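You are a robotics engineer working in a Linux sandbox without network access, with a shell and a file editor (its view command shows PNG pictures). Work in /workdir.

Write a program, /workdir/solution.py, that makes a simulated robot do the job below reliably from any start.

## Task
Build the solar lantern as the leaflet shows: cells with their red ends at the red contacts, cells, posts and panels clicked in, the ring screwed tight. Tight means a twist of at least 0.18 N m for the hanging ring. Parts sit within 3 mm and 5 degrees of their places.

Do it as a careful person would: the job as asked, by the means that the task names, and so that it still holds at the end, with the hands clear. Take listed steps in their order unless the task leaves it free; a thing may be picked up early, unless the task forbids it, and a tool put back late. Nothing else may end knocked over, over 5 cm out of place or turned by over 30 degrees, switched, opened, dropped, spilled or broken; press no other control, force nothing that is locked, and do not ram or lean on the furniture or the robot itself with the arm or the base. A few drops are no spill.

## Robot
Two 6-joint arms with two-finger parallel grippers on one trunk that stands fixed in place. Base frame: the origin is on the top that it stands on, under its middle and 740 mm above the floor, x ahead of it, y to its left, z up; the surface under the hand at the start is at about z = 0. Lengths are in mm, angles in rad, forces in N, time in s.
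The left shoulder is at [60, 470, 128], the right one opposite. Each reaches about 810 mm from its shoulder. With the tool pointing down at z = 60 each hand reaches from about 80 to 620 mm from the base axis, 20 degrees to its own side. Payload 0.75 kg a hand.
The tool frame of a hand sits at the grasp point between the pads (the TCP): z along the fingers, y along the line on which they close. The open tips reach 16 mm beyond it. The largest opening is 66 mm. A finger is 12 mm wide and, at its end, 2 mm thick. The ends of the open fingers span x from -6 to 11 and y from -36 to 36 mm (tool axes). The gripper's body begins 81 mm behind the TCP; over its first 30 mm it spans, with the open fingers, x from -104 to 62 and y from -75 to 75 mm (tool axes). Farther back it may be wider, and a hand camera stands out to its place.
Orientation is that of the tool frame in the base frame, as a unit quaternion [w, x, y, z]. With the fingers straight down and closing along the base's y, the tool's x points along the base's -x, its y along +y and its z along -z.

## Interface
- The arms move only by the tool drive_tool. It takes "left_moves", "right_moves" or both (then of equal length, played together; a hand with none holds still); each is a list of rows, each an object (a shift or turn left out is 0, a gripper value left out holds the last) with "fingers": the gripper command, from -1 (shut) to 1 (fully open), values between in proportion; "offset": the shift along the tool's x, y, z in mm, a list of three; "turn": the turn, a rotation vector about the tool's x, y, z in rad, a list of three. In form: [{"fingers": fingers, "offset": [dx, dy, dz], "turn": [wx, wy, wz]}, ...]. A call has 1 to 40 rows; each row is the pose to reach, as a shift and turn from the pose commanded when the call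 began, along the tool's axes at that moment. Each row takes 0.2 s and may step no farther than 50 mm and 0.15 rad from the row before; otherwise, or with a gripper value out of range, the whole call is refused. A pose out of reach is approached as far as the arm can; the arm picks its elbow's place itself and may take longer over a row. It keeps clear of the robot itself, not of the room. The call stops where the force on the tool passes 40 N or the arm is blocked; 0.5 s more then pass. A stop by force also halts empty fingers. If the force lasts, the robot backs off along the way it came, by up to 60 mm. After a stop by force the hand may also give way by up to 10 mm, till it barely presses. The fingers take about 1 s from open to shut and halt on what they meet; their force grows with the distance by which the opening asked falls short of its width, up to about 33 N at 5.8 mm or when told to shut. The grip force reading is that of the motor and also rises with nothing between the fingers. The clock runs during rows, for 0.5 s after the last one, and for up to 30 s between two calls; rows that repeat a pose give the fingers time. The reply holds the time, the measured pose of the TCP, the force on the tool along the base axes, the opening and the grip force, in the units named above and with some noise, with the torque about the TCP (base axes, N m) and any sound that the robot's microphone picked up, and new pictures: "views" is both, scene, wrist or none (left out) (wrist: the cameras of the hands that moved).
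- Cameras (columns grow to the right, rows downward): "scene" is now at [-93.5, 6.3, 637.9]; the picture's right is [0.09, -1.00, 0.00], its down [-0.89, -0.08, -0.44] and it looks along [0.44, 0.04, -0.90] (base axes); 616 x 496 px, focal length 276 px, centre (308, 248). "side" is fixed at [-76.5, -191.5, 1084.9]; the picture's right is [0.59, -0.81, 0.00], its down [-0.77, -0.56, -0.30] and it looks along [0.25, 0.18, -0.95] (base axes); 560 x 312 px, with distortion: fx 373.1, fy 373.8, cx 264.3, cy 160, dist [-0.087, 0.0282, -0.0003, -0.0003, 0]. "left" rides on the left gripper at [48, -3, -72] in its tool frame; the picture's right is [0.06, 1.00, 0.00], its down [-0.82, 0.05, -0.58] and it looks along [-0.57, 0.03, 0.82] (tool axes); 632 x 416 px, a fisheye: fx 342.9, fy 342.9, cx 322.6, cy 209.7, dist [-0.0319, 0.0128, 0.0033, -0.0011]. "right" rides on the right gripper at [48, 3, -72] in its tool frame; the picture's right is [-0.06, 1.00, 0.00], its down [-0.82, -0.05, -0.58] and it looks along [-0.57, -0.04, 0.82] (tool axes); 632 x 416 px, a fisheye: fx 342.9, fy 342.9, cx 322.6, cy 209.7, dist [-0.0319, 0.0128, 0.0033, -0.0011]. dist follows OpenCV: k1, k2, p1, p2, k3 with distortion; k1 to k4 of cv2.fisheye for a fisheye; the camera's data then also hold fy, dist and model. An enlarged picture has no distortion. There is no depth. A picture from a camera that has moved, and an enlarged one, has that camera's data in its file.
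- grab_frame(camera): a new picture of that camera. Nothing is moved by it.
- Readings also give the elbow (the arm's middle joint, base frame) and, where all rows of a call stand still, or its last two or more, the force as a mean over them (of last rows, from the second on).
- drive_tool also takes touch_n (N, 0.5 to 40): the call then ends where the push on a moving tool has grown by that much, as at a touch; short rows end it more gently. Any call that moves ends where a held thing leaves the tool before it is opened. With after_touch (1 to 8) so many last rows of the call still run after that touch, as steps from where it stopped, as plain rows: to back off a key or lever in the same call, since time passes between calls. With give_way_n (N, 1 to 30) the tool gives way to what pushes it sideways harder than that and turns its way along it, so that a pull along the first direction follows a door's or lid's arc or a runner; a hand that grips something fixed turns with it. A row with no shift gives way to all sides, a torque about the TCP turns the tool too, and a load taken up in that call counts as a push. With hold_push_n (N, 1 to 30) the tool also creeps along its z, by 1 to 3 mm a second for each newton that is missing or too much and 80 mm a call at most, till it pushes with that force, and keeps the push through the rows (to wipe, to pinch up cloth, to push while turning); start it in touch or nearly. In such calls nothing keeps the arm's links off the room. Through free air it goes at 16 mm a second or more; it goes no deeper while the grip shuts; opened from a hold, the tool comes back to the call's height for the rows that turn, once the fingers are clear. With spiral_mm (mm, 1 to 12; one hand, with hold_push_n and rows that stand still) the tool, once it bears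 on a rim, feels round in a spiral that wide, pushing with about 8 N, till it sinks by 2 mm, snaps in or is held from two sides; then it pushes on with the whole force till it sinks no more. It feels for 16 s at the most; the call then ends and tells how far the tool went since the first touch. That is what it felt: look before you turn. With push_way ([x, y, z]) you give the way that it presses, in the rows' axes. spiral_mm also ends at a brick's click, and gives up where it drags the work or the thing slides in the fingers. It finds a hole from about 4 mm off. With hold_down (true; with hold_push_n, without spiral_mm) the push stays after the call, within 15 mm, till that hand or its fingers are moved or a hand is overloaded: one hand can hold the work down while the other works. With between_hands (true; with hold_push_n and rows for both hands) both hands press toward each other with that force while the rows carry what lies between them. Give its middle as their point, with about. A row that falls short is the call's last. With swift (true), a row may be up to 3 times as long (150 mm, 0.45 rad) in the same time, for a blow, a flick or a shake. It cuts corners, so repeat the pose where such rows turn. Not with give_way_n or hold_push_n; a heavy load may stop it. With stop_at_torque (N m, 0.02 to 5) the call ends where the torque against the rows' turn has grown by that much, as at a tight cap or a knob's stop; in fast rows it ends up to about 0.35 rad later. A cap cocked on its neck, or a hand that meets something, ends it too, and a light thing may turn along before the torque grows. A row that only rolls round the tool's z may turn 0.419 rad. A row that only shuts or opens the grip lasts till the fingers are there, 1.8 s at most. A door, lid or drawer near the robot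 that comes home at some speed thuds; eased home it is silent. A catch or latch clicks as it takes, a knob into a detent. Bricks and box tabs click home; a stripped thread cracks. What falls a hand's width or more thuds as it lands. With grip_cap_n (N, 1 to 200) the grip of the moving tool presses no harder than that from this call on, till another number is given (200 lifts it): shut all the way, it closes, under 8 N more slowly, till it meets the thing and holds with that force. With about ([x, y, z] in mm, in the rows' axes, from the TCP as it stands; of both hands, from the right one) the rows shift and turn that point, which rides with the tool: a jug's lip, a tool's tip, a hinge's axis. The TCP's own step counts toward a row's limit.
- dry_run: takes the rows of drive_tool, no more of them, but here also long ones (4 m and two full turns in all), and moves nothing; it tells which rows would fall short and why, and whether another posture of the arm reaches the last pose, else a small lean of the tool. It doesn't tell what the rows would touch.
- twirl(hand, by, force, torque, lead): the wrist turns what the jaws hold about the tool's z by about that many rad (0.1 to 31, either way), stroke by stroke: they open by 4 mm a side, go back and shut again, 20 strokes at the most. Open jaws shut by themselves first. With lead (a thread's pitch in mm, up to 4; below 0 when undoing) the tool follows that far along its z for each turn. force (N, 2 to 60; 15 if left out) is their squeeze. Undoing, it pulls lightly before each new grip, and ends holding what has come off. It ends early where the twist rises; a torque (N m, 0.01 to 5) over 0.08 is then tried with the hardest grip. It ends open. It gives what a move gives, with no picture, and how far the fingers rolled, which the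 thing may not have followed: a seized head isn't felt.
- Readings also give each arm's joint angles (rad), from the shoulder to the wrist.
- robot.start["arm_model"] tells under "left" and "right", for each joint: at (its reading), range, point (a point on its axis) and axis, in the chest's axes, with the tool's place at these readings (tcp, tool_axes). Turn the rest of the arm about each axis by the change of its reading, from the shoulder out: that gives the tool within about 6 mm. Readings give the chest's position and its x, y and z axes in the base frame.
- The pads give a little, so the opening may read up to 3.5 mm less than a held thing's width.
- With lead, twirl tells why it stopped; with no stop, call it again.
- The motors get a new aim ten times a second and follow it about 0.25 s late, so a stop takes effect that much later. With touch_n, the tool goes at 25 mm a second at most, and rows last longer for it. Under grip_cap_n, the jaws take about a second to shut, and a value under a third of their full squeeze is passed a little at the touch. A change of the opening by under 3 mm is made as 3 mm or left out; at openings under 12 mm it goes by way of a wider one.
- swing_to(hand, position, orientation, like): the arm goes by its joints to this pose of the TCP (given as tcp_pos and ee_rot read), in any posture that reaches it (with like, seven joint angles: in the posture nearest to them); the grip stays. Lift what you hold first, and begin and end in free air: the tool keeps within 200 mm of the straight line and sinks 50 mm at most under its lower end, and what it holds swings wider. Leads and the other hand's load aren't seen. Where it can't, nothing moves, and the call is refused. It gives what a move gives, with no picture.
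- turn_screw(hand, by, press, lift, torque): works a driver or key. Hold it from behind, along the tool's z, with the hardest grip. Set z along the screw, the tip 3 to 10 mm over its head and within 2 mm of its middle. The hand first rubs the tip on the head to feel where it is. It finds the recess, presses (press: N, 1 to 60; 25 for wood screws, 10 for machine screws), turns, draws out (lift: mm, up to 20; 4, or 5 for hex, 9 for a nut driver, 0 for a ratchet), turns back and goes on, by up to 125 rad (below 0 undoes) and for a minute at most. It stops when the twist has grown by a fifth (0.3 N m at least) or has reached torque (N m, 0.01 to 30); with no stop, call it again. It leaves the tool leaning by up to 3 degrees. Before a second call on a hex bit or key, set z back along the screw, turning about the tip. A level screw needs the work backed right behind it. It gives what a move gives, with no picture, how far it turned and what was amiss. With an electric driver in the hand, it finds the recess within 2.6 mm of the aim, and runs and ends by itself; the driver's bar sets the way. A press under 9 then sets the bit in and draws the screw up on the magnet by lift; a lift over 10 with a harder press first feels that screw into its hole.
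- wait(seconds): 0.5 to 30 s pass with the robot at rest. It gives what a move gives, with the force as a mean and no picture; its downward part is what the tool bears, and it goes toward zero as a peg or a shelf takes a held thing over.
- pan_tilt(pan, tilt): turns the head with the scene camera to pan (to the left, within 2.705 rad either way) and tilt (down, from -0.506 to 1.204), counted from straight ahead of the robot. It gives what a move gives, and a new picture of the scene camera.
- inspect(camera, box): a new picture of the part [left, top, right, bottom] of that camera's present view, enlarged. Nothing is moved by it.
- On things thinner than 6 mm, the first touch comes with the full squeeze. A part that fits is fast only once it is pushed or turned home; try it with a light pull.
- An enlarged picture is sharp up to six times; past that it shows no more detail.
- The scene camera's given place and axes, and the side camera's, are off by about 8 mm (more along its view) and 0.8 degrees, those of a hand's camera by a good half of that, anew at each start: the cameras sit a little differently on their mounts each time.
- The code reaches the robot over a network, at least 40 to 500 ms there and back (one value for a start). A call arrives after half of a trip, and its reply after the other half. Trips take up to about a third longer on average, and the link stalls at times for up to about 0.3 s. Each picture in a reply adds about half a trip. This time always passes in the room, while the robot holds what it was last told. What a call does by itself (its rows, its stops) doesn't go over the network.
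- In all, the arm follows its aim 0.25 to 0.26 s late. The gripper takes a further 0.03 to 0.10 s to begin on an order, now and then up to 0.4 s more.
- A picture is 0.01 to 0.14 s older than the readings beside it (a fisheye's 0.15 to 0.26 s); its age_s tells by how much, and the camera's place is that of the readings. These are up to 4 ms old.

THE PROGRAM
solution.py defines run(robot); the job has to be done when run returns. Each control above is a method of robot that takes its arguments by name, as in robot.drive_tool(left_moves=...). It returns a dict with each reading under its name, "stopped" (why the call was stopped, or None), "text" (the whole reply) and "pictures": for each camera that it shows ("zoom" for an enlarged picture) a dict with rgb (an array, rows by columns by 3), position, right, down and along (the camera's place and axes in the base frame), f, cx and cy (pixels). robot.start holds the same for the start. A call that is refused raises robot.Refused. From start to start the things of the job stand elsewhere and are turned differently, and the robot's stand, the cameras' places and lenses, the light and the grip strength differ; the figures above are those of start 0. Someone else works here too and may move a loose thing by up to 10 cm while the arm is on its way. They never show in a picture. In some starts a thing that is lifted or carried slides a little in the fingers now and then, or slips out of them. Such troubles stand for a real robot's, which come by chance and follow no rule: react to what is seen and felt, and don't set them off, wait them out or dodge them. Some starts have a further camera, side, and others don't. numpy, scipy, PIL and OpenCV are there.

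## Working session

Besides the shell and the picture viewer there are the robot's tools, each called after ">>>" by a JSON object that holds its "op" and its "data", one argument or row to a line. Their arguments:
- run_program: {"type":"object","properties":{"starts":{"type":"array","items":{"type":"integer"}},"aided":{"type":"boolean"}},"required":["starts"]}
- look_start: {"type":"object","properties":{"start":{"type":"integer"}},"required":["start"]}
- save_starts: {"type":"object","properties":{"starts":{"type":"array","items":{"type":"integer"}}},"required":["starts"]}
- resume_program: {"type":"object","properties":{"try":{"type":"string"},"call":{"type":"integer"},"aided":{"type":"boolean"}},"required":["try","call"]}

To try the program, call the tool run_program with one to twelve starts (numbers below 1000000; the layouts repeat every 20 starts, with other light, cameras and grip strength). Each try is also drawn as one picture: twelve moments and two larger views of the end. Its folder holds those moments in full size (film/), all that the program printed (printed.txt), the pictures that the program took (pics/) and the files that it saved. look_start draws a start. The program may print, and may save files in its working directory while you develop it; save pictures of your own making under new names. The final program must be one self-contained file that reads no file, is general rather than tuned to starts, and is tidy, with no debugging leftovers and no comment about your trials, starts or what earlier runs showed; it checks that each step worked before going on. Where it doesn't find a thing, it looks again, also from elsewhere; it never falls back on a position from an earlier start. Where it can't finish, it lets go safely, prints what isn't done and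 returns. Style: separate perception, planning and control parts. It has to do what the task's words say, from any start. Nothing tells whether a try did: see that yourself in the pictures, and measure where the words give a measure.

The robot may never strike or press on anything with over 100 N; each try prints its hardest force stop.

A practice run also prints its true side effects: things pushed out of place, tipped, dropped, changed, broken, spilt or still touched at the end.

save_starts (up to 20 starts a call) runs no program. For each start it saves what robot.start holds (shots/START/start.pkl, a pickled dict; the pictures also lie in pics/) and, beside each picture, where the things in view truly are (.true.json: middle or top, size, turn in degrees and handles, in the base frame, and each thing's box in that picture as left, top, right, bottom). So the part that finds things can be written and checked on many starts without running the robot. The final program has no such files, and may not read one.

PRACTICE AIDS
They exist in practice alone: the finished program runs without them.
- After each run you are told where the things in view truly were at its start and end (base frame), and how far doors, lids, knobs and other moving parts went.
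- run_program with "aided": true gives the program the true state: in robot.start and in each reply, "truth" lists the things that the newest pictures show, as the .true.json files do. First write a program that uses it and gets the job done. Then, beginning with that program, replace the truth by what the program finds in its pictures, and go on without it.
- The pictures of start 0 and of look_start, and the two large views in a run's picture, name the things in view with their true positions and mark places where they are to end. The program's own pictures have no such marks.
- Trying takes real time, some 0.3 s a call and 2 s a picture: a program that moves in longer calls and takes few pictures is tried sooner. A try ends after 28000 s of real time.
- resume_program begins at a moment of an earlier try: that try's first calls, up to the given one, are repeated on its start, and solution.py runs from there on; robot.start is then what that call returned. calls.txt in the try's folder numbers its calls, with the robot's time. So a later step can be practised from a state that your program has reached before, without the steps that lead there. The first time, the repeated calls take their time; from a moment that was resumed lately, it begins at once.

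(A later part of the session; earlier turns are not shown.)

```bash
cd /workdir; ls; wc -l src/*
```

```text
base0.py
build.py
dev.py
ds
e1.py
e2.py
e3.py
e4.py
e5.py
e6.py
ed.py
jl.py
lg.sh
log.txt
mont.py
off.py
old
ov.py
p0.txt
p1.txt
pic.py
pics
runs
shots
solution.py
src
src_bak_036
src_bak_037
start0
t_a.py
t_cal.py
t_dim.py
t_f2.py
t_f3.py
t_f4.py
t_find.py
t_finger.py
t_grip.py
t_j.py
t_l.py
t_leaf.py
t_ly.py
t_m.py
t_mod.py
t_n.py
t_pl2.py
t_pl3.py
t_pl4.py
t_plan.py
t_route.py
t_se.py
t_st.py
t_tip.py
t_tr.py
t_tw.py
t_why.py
v
x_cal.py
x_job.py
x_t.py
x_tiles.py
z_dev.py
   223 src/a_geom.py
   223 src/b_kit.py
   383 src/c_track.py
   236 src/d_find.py
   417 src/e_kin.py
   214 src/f_arm.py
   276 src/g_bench.py
   384 src/h_job.py
  2356 total
```

```bash
cd /workdir; cat src/h_job.py
```

```text
# ---------------------------------------------------------------- the job

PATIENCE = 8            # setbacks in a row before the job is given up
TIGHT = 0.29            # N m more than it takes to run the ring down
SEAL_SPRING = 0.25      # N m per rad, once the ring bears on the seal
FIRMEST = 33.0          # N, short of the force at which the arm stops itself
PROBES = [np.zeros(3)] * 2 + [rot_z(a) @ [r, 0, 0] for r in (0.8, 1.5) for a in (0, 180, 90, -90)]


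class Builder:
    """Takes the leaflet's steps in turn, and picks up the thread after a setback."""

    def __init__(self, bench):
        self.bench = bench
        self.done = self.setbacks = self.probes = 0
        self.unheard = 0    # clicks that are still owed after all pressing
        self.twists = []

    def build(self):
        while self.done < len(STEPS) and self.setbacks < PATIENCE:
            try:
                if self.setbacks:
                    self.recover()
                if not self.bench.home:
                    self.bench.prepare(self.setbacks)
                self.install(*STEPS[self.done])
                self.done, self.setbacks, self.probes = self.done + 1, 0, 0
            except Setback as setback:
                print(f"Step {self.done + 1}: {setback}.")
                self.setbacks += 1

    def finish(self):
        """Set down whatever is still held, and clear the hands."""
        for hand in self.bench.hands:
            for action in (self.put_away, self.withdraw, self.bench.park):
                with contextlib.suppress(Setback):
                    action(hand)

    def recover(self):
        bench = self.bench
        for hand in bench.hands:
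            part = hand.load
            if part and part.kind in PANES:
                if self.setbacks % 2:
                    self.square_up(hand)
            elif part and (part is bench.base or self.setbacks % 3 == 0):
                self.put_away(hand)
            if not hand.load:
                self.withdraw(hand)
                bench.park(hand)
        if bench.home:
            bench.find_lantern()
            if not any(hand.load for hand in bench.hands):
                bench.survey()
                bench.check_seat(*STEPS[self.done])

    def withdraw(self, hand):
        """Back an empty hand away from whatever it is close to."""
        arm = self.bench.arms[hand]
        if not hand.load and self.bench.room(hand).clearance(hand.pieces(hand.tool.pose)) < 12:
            arm.jaws(hand.width + 6)
            with contextlib.suppress(Setback):
                arm.slide(backed(hand.tool.pose, 30))

    def put_away(self, hand):
        """Set a held part down on the bare work top."""
        bench, part = self.bench, hand.load
        if part is bench.base:
            self.set_down(hand, flat(*part.pose.p[:2], BASE.rest, part.pose.yaw))
        elif part:
            self.carry(hand, self.resting_place(hand))

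    def resting_place(self, hand):
        self.draw_out(hand)
        place = plan_rest(hand, self.bench.room(hand), self.bench.spots(hand.load))
        if not place:
            raise Setback(f"there is no room to set the {hand.load.kind.name} down")
        return place

    def square_up(self, hand):
        """Stand a held pane on the work top and ease the grip, so that it settles upright between the fingers."""
        arm, pane = self.bench.arms[hand], hand.load
        hand.pinch.local = PINCH
        place = self.resting_place(hand)
        arm.travel(self.bench.room(hand), place.raised(30) @ hand.grip)
        arm.slide(place.raised(3) @ hand.grip, 5.0, free=False)
        arm.jaws(pane.kind.width + 5)
        arm.settle(place @ hand.grip, FINGERTIP)
        arm.jaws(0)
        pane.place(flat(*pane.pose.p[:2], 0, pane.pose.yaw))
        arm.slide(hand.tool.pose.raised(15))

    def install(self, kind, seat):
        bench = self.bench
        part = bench.seated(kind, seat)
        if not part:
            hand = next((hand for hand in bench.hands if hand.load), None) or self.fetch(kind, seat)
            part = hand.load
            self.fasten(hand, self.insert(hand, seat))
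        elif kind is RING and not self.tight():
            self.fasten(self.regrip(part), part.local)
        self.secure(part)

    def stand_lantern(self):
        """Set the lantern where both hands reach it with ease."""
        bench, base = self.bench, self.bench.base
        stand = plan_stand(base, bench.home, bench.surroundings(base) + bench.trays)
        if gap(stand, base.pose)[0] < 12 or bench.lantern([ROOF]):
            return
        hand = min(bench.hands, key=lambda hand: np.linalg.norm(hand.foot - base.pose.p))
        grasp = plan_grasp(hand, Room([b for b in bench.fixtures + bench.parts if b is not base]), base, BASE.grips, stand, 0)
        if grasp:
            self.grasp(base, grasp)
            arm = bench.arms[hand]
            arm.slide(hand.tool.pose.raised(9), free=False)
            arm.slide(stand.raised(9) @ hand.grip, 6.0, free=False)
            self.set_down(hand, stand)
            views = [bench.look(hand, corners_of([base])), bench.scene.view(corners_of([base]))]
            bench.fit_lantern([(view, bench.lantern()) for view in views], 6.0, {})

    def fetch(self, kind, seat):
        """Take up a part, in a grip that serves to fit it. Returns the hand."""
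        bench = self.bench
        self.stand_lantern()
        if not bench.loose(kind):
            bench.search(kind)
        part = min(bench.loose(kind), key=lambda part: abs(part.pose.p[1]))
        room, place = Room(bench.surroundings(part)), bench.base.pose @ seat
        grasp = plan_fitting(bench.hands, room, part, place)
        if not grasp:
            detour = plan_detour(bench.hands, room, part, place, bench.spots(part))
            if detour:
                self.take(part, detour)
                self.carry(detour.hand, detour.put)
                grasp = plan_fitting(bench.hands, room, part, place)
        if not grasp:
            raise Setback(f"there is no way to take the {kind.name} to its seat")
        self.take(part, grasp)
        return grasp.hand

    def regrip(self, part):
        """Take hold of a part where it sits. Returns the hand."""
        bench = self.bench
        grasp = plan_fitting(bench.hands, Room(bench.surroundings(part)), part, part.pose)
        if not grasp:
            raise Setback(f"there is no way to take hold of the {part.kind.name}")
        self.grasp(part, grasp)
        return grasp.hand

    def grasp(self, part, grasp):
        bench, hand, kind = self.bench, grasp.hand, part.kind
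        arm = bench.arms[hand]
        bench.make_way(hand)
        part.local = part.local @ grasp.take
        for _ in range(3):
            arm.travel(bench.room(hand), backed(part.pose @ grasp.grip, 45))
            arm.jaws(WIDEST)
            if bench.locate(hand, part) < 10:
                break
        if ease(hand, Room(bench.surroundings(part)), taking(kind, part.pose @ grasp.grip), 2.0) < 0:
            raise Setback(f"the {kind.name} can't be taken as planned")
        arm.jaws(kind.width + 12)
        goal = part.pose @ grasp.grip
        arm.slide(backed(goal, 20))
        arm.settle(goal, FINGERTIP)
        grip = grasp.grip.nudged(goal.twist_to(hand.tool.pose) * [1, 0, 1, 0, 1, 0])
        if not max(kind.width - 5, 0.5) < arm.jaws(0) < kind.width + 2:
            raise Setback(f"the grip missed the {kind.name}")
        hand.load, hand.pinch.local = part, PINCH
        part.parent, part.local = hand.pinch, PINCH.inv() @ grip.inv()

    def take(self, part, grasp):
        self.grasp(part, grasp)
        for pose in way_out(grasp.hand, part):
            self.bench.arms[grasp.hand].slide(pose)
        self.draw_out(grasp.hand)
        if part.kind not in PANES:
            self.bench.check_grip(grasp.hand)

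    def draw_out(self, hand):
        """Lift a held part straight up till it is clear of everything, as far as the arm reaches."""
        lifts = [hand.tool.pose.raised(rise) for rise in range(headroom(self.bench.room(hand), hand.load), 0, -5)]
        highest = next(filter(hand.reaches, lifts), None)
        if highest:
            self.bench.arms[hand].slide(highest, free=False)

    def carry(self, hand, place):
        self.bench.arms[hand].travel(self.bench.room(hand), place.raised(10) @ hand.grip)
        self.set_down(hand, place)

    def set_down(self, hand, place):
        arm = self.bench.arms[hand]
        arm.slide(place.raised(3) @ hand.grip, free=False)
        arm.slide(place.raised(-3) @ hand.grip, free=False)
        arm.relax()
        pose = hand.load.pose
        self.let_go(hand, None, flat(*pose.p[:2], place.p[2], pose.yaw))

    def let_go(self, hand, parent, local):
        arm, part = self.bench.arms[hand], hand.load
        arm.jaws(part.kind.width + (SLACK if part.kind.width > 10 else 8))
        hand.load, part.parent, part.local = None, parent, local
        arm.slide(backed(hand.tool.pose, 40))
        arm.jaws(part.kind.width + 25)

    def insert(self, hand, seat):
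        """Bring the held part down into its seat. Returns the seat, turned as the part lies in it."""
        bench, kind = self.bench, hand.load.kind
        self.draw_out(hand)
        place = plan_approach(hand, bench.room(hand), bench.base.pose @ seat)
        if not place:
            raise Setback(f"the {kind.name} can't be fitted as it is held")
        seat = bench.base.pose.inv() @ place
        bench.arms[hand].travel(bench.room(hand), self.over(hand, seat, kind.entry + kind.hover))
        if not any(self.enter(hand, seat) for _ in range(3)):
            raise Setback(f"the {kind.name} doesn't enter")
        if not any(self.lower(hand, seat) for _ in range(3)):
            raise Setback(f"the {kind.name} doesn't go home")
        return seat

    def over(self, hand, seat, height):
        """The tool's pose that holds its part so high over a seat."""
        return (self.bench.base.pose @ seat).raised(height) @ hand.grip

    def height(self, hand, seat):
        """How high the held part is over a seat."""
        return hand.load.pose.p[2] - (self.bench.base.pose @ seat).p[2]

    def size_up(self, hand, seat):
        """From over its seat, see how the part lies in the fingers and where the lantern stands."""
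        bench, kind = self.bench, hand.load.kind
        if kind in PANES:
            # Beside the lantern, the pane's lower end shows against the bare work top.
            beside = hand.tool.pose.shifted(32 * unit(bench.base.pose.R @ seat.p * [1, 1, 0]))
            if hand.reaches(beside):
                bench.arms[hand].slide(beside)
            bench.check_pane(hand)
            bench.arms[hand].slide(self.over(hand, seat, kind.entry + kind.hover))
        else:
            bench.check_grip(hand)
        bench.sight(hand, 3.0, grip_too=kind not in PANES)

    def enter(self, hand, seat):
        """Aim the held part just over where it meets the lantern, and dip it. Returns whether it went in."""
        bench, kind = self.bench, hand.load.kind
        arm, probe = bench.arms[hand], PROBES[self.probes % len(PROBES)]

        def aim():
            return self.over(hand, seat, kind.entry).shifted(probe), hand.grip.inv().p

        self.size_up(hand, seat)
        for _ in range(3):
            arm.hover(*aim(), 11)
            arm.dip(*aim(), 7)
            if bench.sight(hand, 1.0) < 2.5:
                break
        arm.dip(*aim(), 3.5)
        self.probes += 1
        for depth in (4.5, 7):
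            arm.dip(*aim(), -depth)
            if kind is PANEL or self.height(hand, seat) < kind.entry - 2.8:
                return True
        arm.slide(hand.tool.pose.raised(kind.entry + kind.hover - self.height(hand, seat)), free=False)
        return False

    def lower(self, hand, seat):
        """Take a part that has entered down to its seat. Returns whether it got there."""
        arm, kind = self.bench.arms[hand], hand.load.kind
        # A pane is let go just short of its seat, since pushing it there would lever the posts.
        last = 4 if kind in PANES else -3
        stages = [kind.entry - depth for depth in (12, 35, 70) if 20 < kind.entry - depth < self.height(hand, seat)]
        for height in stages + [10] * (kind.entry > 15):
            arm.slide(self.over(hand, seat, height), free=False)
            if self.height(hand, seat) > height + 6:
                raise Setback(f"the {kind.name} sticks")
        if kind in (DECK, ROOF):
            self.bench.check_grip(hand)
            self.bench.sight(hand, 1.5)
        arm.slide(self.over(hand, seat, last), free=False)
        self.bench.sight(hand, 1.5)
        arm.relax()
        return self.height(hand, seat) < (7 if kind in (CELL, PANEL) else 4 if kind is POST else 8 if last > 0 else 2.5)

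    def fasten(self, hand, seat):
        """Click or screw the held part in, as it needs, and let go of it."""
        bench, part = self.bench, hand.load
        try:
            if part.kind is RING:
                self.screw(hand)
            elif part.kind in (CELL, POST) and bench.link.clicks <= self.clicks_due():
                self.press_home(hand, hand.grip.inv().p, part.kind.click)
        finally:
            if hand.load:
                pose = bench.base.pose.inv() @ part.pose
                self.let_go(hand, bench.base, flat(0, 0, pose.p[2], pose.yaw) if part.kind is RING else seat)

    def clicks_due(self):
        return sum(part.kind.click > 0 for part in self.bench.lantern()) - self.unheard

    def press_home(self, hand, point, hardest):
        """Press ever harder till a click is heard."""
        arm, link = self.bench.arms[hand], self.bench.link
        start, snaps, drift = hand.tool.pose(point), link.snaps, np.zeros(2)
        for force in np.arange(6, hardest + 1, 4):
            felt = arm.press(force, point, -1.5 * drift)
            drift = (hand.tool.pose(point) - start)[:2]
            if link.snaps > snaps or felt > FIRMEST or np.linalg.norm(drift) > 4:
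                break
        arm.relax()

    def secure(self, latest):
        """If a click is owed, press on the fits till it is heard; the part that was put in last comes first."""
        bench, link = self.bench, self.bench.link
        fits = [part for part in bench.lantern() if part is latest and part.kind.click or part.kind is POST]
        for part in sorted(fits, key=lambda part: np.linalg.norm(part.centre - latest.centre)) * 2:
            if link.clicks < self.clicks_due():
                self.push(part)
        if link.clicks < self.clicks_due() and latest.kind.click and self.setbacks < 4:
            latest.attach(None)
            raise Setback(f"the {latest.kind.name} doesn't click")
        self.unheard += self.clicks_due() - link.clicks

    def push(self, part):
        """Press on a part, or on what covers it, with the shut fingertips."""
        bench = self.bench
        above = part.centre * [1, 1, 0] + [0, 0, 300]
        point = above - [0, 0, min(cast(bench.lantern(), above + [dx, 0, 0], np.array([[0, 0, -1.0]]))[0][0] for dx in (0, 2))]
        for hand in sorted(bench.hands, key=lambda hand: np.linalg.norm(hand.tool.pose.p - point)):
            arm = bench.arms[hand]
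            bench.make_way(hand)
            arm.jaws(0)
            pose = plan_push(hand, bench.room(hand), point)
            if pose:
                arm.travel(bench.room(hand), pose.raised(20))
                arm.settle(pose.raised(5), FINGERTIP)
                arm.slide(pose.raised(-2), free=False)
                if bench.link.clicks < self.clicks_due():
                    self.press_home(hand, FINGERTIP, part.kind.click)
                arm.slide(hand.tool.pose.raised(25))
                return

    def rise(self):
        """By how much the ring's twist has grown over what it takes to run it down."""
        return self.twists[-1] - np.median(self.twists) if self.twists else 0.0

    def tight(self):
        return self.rise() > TIGHT

    def screw(self, hand):
        """Run the ring down, half a turn to a stroke, and tighten it while pressing the lantern to the work top."""
        arm, point = self.bench.arms[hand], hand.grip.inv().p
        turned = bearing = pressed = 0.0
        while not self.tight():
            if turned > 9 * 2 * np.pi or bearing > 2.4:
                raise Setback("the ring doesn't get tight")
            if arm.roll_left() < 0.1:
                arm.relax()
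                arm.jaws(50)
                arm.roll(-np.pi)
                arm.jaws(0)
                pressed = 0.0
            force = 12 + 4 * min(self.setbacks, 3) if self.rise() > 0.08 else 4
            if force > pressed:
                arm.press(force, point)
                pressed = force
            step = min(arm.roll_left(), np.clip((TIGHT + 0.02 - self.rise()) / SEAL_SPRING, 0.1, 0.8))
            self.twists.append(arm.roll(step, pause=5))
            turned, bearing = turned + step, (bearing + step) * (self.rise() > 0.12)
        arm.relax()


def run(robot):
    builder = Builder(Bench(robot))
    builder.build()
    builder.finish()
    undone = [kind.name for kind, _ in STEPS[builder.done:]]
    if undone:
        print("Not done: " + ", ".join(undone) + ".")
    if builder.unheard > 0:
        print(f"{builder.unheard} of the click fits did not take.")
    if not undone and builder.unheard <= 0:
        print("The lantern is built.")
```

```bash
cd /workdir; cat src/g_bench.py
```

```text
# ---------------------------------------------------------------- the bench: what stands where

HEAD_POSES = [(0, 1.15), (0.15, 1.05), (-0.15, 1.2)]
# Camera's side (from the direction of reach), tilt and distance of the looks that calibrate an arm.
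CALIBRATION_LOOKS = [(180, 0, 300), (140, 25, 280), (90, 15, 250), (50, -20, 260), (-20, -45, 240), (-70, -15, 250),
                     (-110, 20, 250), (-170, 30, 250)]
SCENE_PLAY = spread(0.7, 1, 0.02, 0.03)     # how far the scene camera may disagree with a hand's
SURE = 0.45     # the share of an outline that a picture has to bear out


def in_grip(kind, slide=1.5, yaw=1.5):
    """How far a part may lie between the fingers from where it is believed to lie."""
    return np.r_[slide, 0.4, slide, np.radians([1.0, 1.8 * slide * kind.swing, yaw])]


class Bench:
    """The robot's knowledge of the work top, and the looks that keep it true."""

    def __init__(self, robot):
        self.link = Link(robot)
        self.hands = self.link.hands
        self.arms = {hand: Arm(self.link, hand) for hand in self.hands}
        self.eyes = {hand: Camera(self.link, hand.side, hand.camera) for hand in self.hands}
        self.fixtures = [Body(foot_shape(), Pose(hand.foot)) for hand in self.hands] + [Body(mast_shape())]
        self.scene = self.calibration = self.base = self.home = None
        self.parts, self.trays = [], []

    def everything(self):
        return self.fixtures + self.parts + [body for hand in self.hands for body in hand.bodies]

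    def lantern(self, kinds=None):
        return [part for part in self.parts if self.base in part.chain() and (kinds is None or part.kind in kinds)]

    def loose(self, kind=None):
        return [part for part in self.parts if part.parent is None and part is not self.base and kind in (None, part.kind)]

    def seated(self, kind, seat):
        """The part that sits in a seat, or None."""
        return next((part for part in self.lantern([kind]) if np.linalg.norm((part.local.p - seat.p)[:2]) < 1), None)

    def missing(self):
        """The kinds of the parts that are yet to be found."""
        missing = [kind for kind, _ in STEPS]
        for part in self.parts:
            if part.kind in missing:
                missing.remove(part.kind)
        return missing

    def surroundings(self, part):
        """All that stands on the work top, but for one part and what it bears."""
        return [body for body in self.fixtures + self.parts if part not in body.chain()]

    def spots(self, part):
        return bare_spots(part.kind, self.surroundings(part) + self.trays)

    def room(self, hand):
        return Room([body for body in self.everything() if hand.tool not in body.chain()])

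    def park(self, hand):
        place = hand.foot * [0, 0.9, 0] + [340, 0, 240]
        if np.linalg.norm(hand.tool.pose.p - place) > 40:
            self.arms[hand].travel(self.room(hand), Pose(place, hand_down(hand.azimuth(place) + 180)))

    def make_way(self, hand):
        for other in self.hands:
            if other is not hand:
                self.park(other)

    def look(self, hand, points=None, margin=12):
        """A picture by a hand's camera, once the arm has come to rest."""
        self.link.call("wait", seconds=0.5)
        return self.eyes[hand].view(points, margin)

    def tiles(self):
        """Enlarged pictures by the scene camera that cover the work top."""
        return [self.scene.view(np.vstack([oblong((-30, 340), (y - 170, y + 170), z) for z in (0, 100)]), 0)
                for y in (-250, 0, 250)]

    def prepare(self, attempt):
        """Calibrate the cameras and the arms on the larger parts, and find the rest."""
        self.make_way(None)
        pan, tilt = HEAD_POSES[attempt % len(HEAD_POSES)]
        picture = self.link.call("pan_tilt", pan=pan, tilt=tilt)["pictures"]["scene"]
        self.scene = Camera(self.link, "scene", Body(local=camera_pose(picture)))
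        self.calibration = Calibration(self.hands, self.scene.body)
        self.parts, self.fixtures = [], self.fixtures[:3]
        self.scene.balance([200, 0, 0], self.everything())
        self.parts = find_parts(self.tiles(), [BASE, DECK, ROOF], self.everything(), doubt=12)
        self.base = next((part for part in self.parts if part.kind is BASE), None)
        if not self.base:
            raise Setback("the base is not in sight")
        for part in self.parts:
            self.calibration.add(None, self.scene.view(corners_of([part])), part, self.everything())
        self.calibration.solve()
        leaflet = find_parts([self.scene.view()], [LEAFLET], self.everything(), doubt=4)
        if not leaflet and attempt < len(HEAD_POSES):
            raise Setback("the leaflet is not in sight")
        self.fixtures += leaflet
        for hand in self.hands:
            self.calibrate(hand)
        tiles = self.tiles()
        for part in self.parts:
            if not self.still_there(tiles, part):
                raise Setback(f"the {part.kind.name} moved while the arms were calibrated")
        self.parts += find_parts(tiles, self.missing(), self.everything())
        sides = [[part for part in self.loose() if part.pose.p[1] * side > 0] for side in SIDES]
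        self.trays = [tray_under(parts) for parts in sides if parts]
        self.home = self.base.pose

    def calibrate(self, hand):
        Fit({hand.camera: spread(4, 4, 0.3, 0.3)}, hand.bodies).acquire(self.look(hand), hand.fingers, 40, play=3)
        self.calibration.add_fingers(hand)
        for look in CALIBRATION_LOOKS:
            self.take_bearing(hand, self.base, *look)
        for part in self.loose():
            if abs(part.pose.p[1] - hand.foot[1]) < 350:
                self.take_bearing(hand, part, -150, -10, 220)
        self.park(hand)
        misses = [miss for s, miss in zip(self.calibration.sightings, self.calibration.solve()) if s.hand is hand]
        if len(misses) < 5 or np.median(misses) > 3:
            raise Setback(f"the {hand.side} arm's sightings don't agree")

    def take_bearing(self, hand, landmark, yaw, tilt, distance):
        """Add a hand's look at a landmark to the calibration, if the hand can get there."""
        point = landmark.pose([0, 0, 45])
        route = plan_route(hand, self.room(hand), gaze(hand, point, hand.azimuth(point) + yaw, tilt, distance))
        if not route or not self.arms[hand].attempt(route):
            return
        known = sum(s.hand is hand for s in self.calibration.sightings)
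        if known == 0:
            self.eyes[hand].balance(point, self.everything())
        placed = landmark.local
        if known < 3:
            Fit({hand.tool: spread(25, 25, 4, 4)}, self.everything()).acquire(self.look(hand), [landmark], 110, tries=5)
            landmark.place(hand.pose_at(hand.q) @ hand.tool.pose.inv() @ landmark.pose)
            hand.update(hand.q, hand.width)
        view = self.look(hand, corners_of([landmark]), 20)
        fit = Fit({landmark: spread(4, 4, 0.7, 1)}, self.everything()).refine([(view, [landmark])], 4.0)
        seen = fit.support()[0] > SURE
        if seen:
            self.calibration.add(hand, view, landmark, self.everything())
        landmark.local = placed
        if seen and self.calibration.solve().max() > 6:
            self.calibration.sightings.pop()
            self.calibration.solve()

    def track(self, views, bodies, frame, near, far, reach, variants=()):
        """Fit a frame near where it is believed to be, or up to reach mm off if that suits the pictures clearly better.

        Returns how well the first picture bears it out."""
        searches = [(near, ())] + [(far, (view, bodies, reach * view.scale(bodies[0]), variants, 2)) for view in views]
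        searches.append((near, (views[0], bodies, 6 * views[0].scale(bodies[0]), (), 2, 1.2)))
        best, share, found = -1.0, 0.0, frame.local
        for deviations, search in searches:
            fit = Fit({frame: deviations, self.scene.body: SCENE_PLAY}, self.everything())
            if search:
                fit.acquire(*search)
            fit.refine([(view, bodies) for view in views], 1.0 if search else 1.7 * near[:3].max())
            merit = sum(fit.merit(view) for view in views)
            if merit > best + 0.06 and not (search and fit.strain() > 3.5):
                best, share, found = merit, fit.support(view=views[0])[0], frame.local
            fit.restore(fit.priors)
            if share > 0.93:
                break
        frame.local = found
        return share

    def watch(self, hand, part, margin):
        """Pictures of a part by a hand's camera and by the scene camera."""
        return [self.look(hand, corners_of([part]), margin), self.scene.view(corners_of([part]), 15)]

    def locate(self, hand, part):
        """Fit a part that the hand is about to take. Returns how far off it was."""
        believed = part.local
        near, far = standing(part, 2.4, 0.4, 4), standing(part, 12, *((0.8, 12) if part.kind in PANES else (6, 12, 3)))
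        if self.track(self.watch(hand, part, 35), [part], part, near, far, 20) < 0.55:
            part.local = believed
            if part in self.loose():
                self.parts.remove(part)
            raise Setback(f"the {part.kind.name} is not where it was seen")
        return gap(believed, part.local)[0]

    def check_grip(self, hand):
        """Fit the part in a hand."""
        believed, kind = hand.pinch.local, hand.load.kind
        swings = [(hand.pinch, np.radians([0, 0, 0, 0, angle * kind.swing, 0])) for angle in (-14, -7, 7, 14)]
        if self.track(self.watch(hand, hand.load, 30), [hand.load], hand.pinch, in_grip(kind), in_grip(kind, 5, 3), 10, swings) < 0.35:
            hand.pinch.local = believed
            raise Setback(f"the {kind.name} is not seen in the fingers")

    def check_pane(self, hand):
        """Fit the pane in a hand: first across its plane, then within it."""
        believed, pane = hand.pinch.local, hand.load
        view = self.look(hand, corners_of([pane]), 45)

        def across(play):
            return Fit({hand.pinch: in_grip(pane.kind) * [0.01, 1, 0.01, 1, 0.01, 1]}, self.everything()).refine([(view, [pane])], play)

        across(2.5)
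        match_ends(view, pane, hand.pinch)
        if across(1.0).support()[0] < SURE:
            hand.pinch.local = believed
            raise Setback(f"the {pane.kind.name} is not seen in the fingers")

    def sight(self, hand, play, grip_too=False):
        """Fit the lantern under the part that a hand holds, by that hand's camera and the scene camera.

        Returns by how much that changes the place of the part over the lantern."""
        marks, before = self.lantern(hand.load.kind.marks), self.base.pose.inv() @ hand.load.pose
        bodies = marks + [hand.load]
        points = corners_of(bodies)
        near = points[np.linalg.norm(points - hand.load.pose.p, axis=1) < 70]
        sights = [(self.look(hand, near, 25), bodies if grip_too else marks), (self.scene.view(points), bodies)]
        self.fit_lantern(sights, play, {hand.pinch: in_grip(hand.load.kind) / 2} if grip_too else {})
        return gap(before, self.base.pose.inv() @ hand.load.pose)[0]

    def fit_lantern(self, sights, play, free):
        """Fit the lantern, along with other free frames."""
        self.base.local, mount = flat(*self.base.pose.p[:2], BASE.rest, self.base.pose.yaw), self.scene.body.local
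        frames = {self.base: spread(play, 0.5, 0.15, play / 2), self.scene.body: SCENE_PLAY, **free}
        fit = Fit(frames, self.everything()).refine(sights, play)
        if fit.support(self.lantern())[0] < SURE:
            fit.restore(fit.priors)
            raise Setback("the lantern is not where it was seen")
        self.scene.body.local = mount

    def find_lantern(self):
        """Fit the lantern by the scene camera, though it may have been shifted or turned."""
        bodies, believed = self.lantern(), self.base.local
        view = self.scene.view(corners_of(bodies), 50)
        turned = yaw_variants(self.base, range(-40, 41, 10))
        if self.track([view], bodies, self.base, spread(2.4, 0.5, 0.15, 2), spread(70, 0.5, 0.15, 25), 115, turned) < SURE:
            self.base.local = believed
            raise Setback("the lantern is not in sight")

    def still_there(self, tiles, part):
        placed = part.local
        there = confirm(facing(tiles, part), part, self.everything()) > 0.35 and gap(placed, part.local)[0] < 5
        part.local = placed
        return there

    def survey(self):
        """Find the loose parts that have gone astray."""
        tiles = self.tiles()
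        astray = [part for part in self.loose() if not self.still_there(tiles, part)]
        self.parts = [part for part in self.parts if part not in astray]
        self.parts += find_parts(tiles, self.missing(), self.everything(), toppled=True)

    def check_seat(self, kind, seat):
        """A part that is missing may have dropped into its seat, or nearly so."""
        if kind not in self.missing() or self.seated(kind, seat):
            return
        place = self.base.pose @ seat
        view = self.scene.view(place(kind.shape.vertices), 20)
        trials = [Part(kind, place @ flat(0, 0, 0, yaw)) for yaw in range(0, max(kind.period, 1), 10)]
        match, part = max(((confirm(view, part, self.everything(), 2), part) for part in trials), key=lambda entry: entry[0])
        if match > 0.55 and np.linalg.norm(part.pose.p - place.p) < 8:
            self.parts.append(part)
            turn = (place.inv() @ part.pose).yaw
            if kind is RING or abs(wrap(turn, max(kind.period, 1))) < 3:
                part.parent, part.local = self.base, seat @ flat(0, 0, 0, turn * (kind is RING))

    def search(self, kind):
        """Look over the work top with the hands' cameras till a loose part of this kind is found."""
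        for hand in self.hands:
            self.make_way(hand)
            for x, share in itertools.product((230, 80), (0.7, 0.4, 0.1)):
                point = np.array([x, share * hand.foot[1], 0])
                route = plan_route(hand, self.room(hand), gaze(hand, point, hand.azimuth(point) + 180, 0, 290))
                if route and self.arms[hand].attempt(route):
                    self.parts += find_parts([self.look(hand)], [kind], self.everything(), toppled=True)
                if self.loose(kind):
                    return
        raise Setback(f"no {kind.name} is to be found")
```

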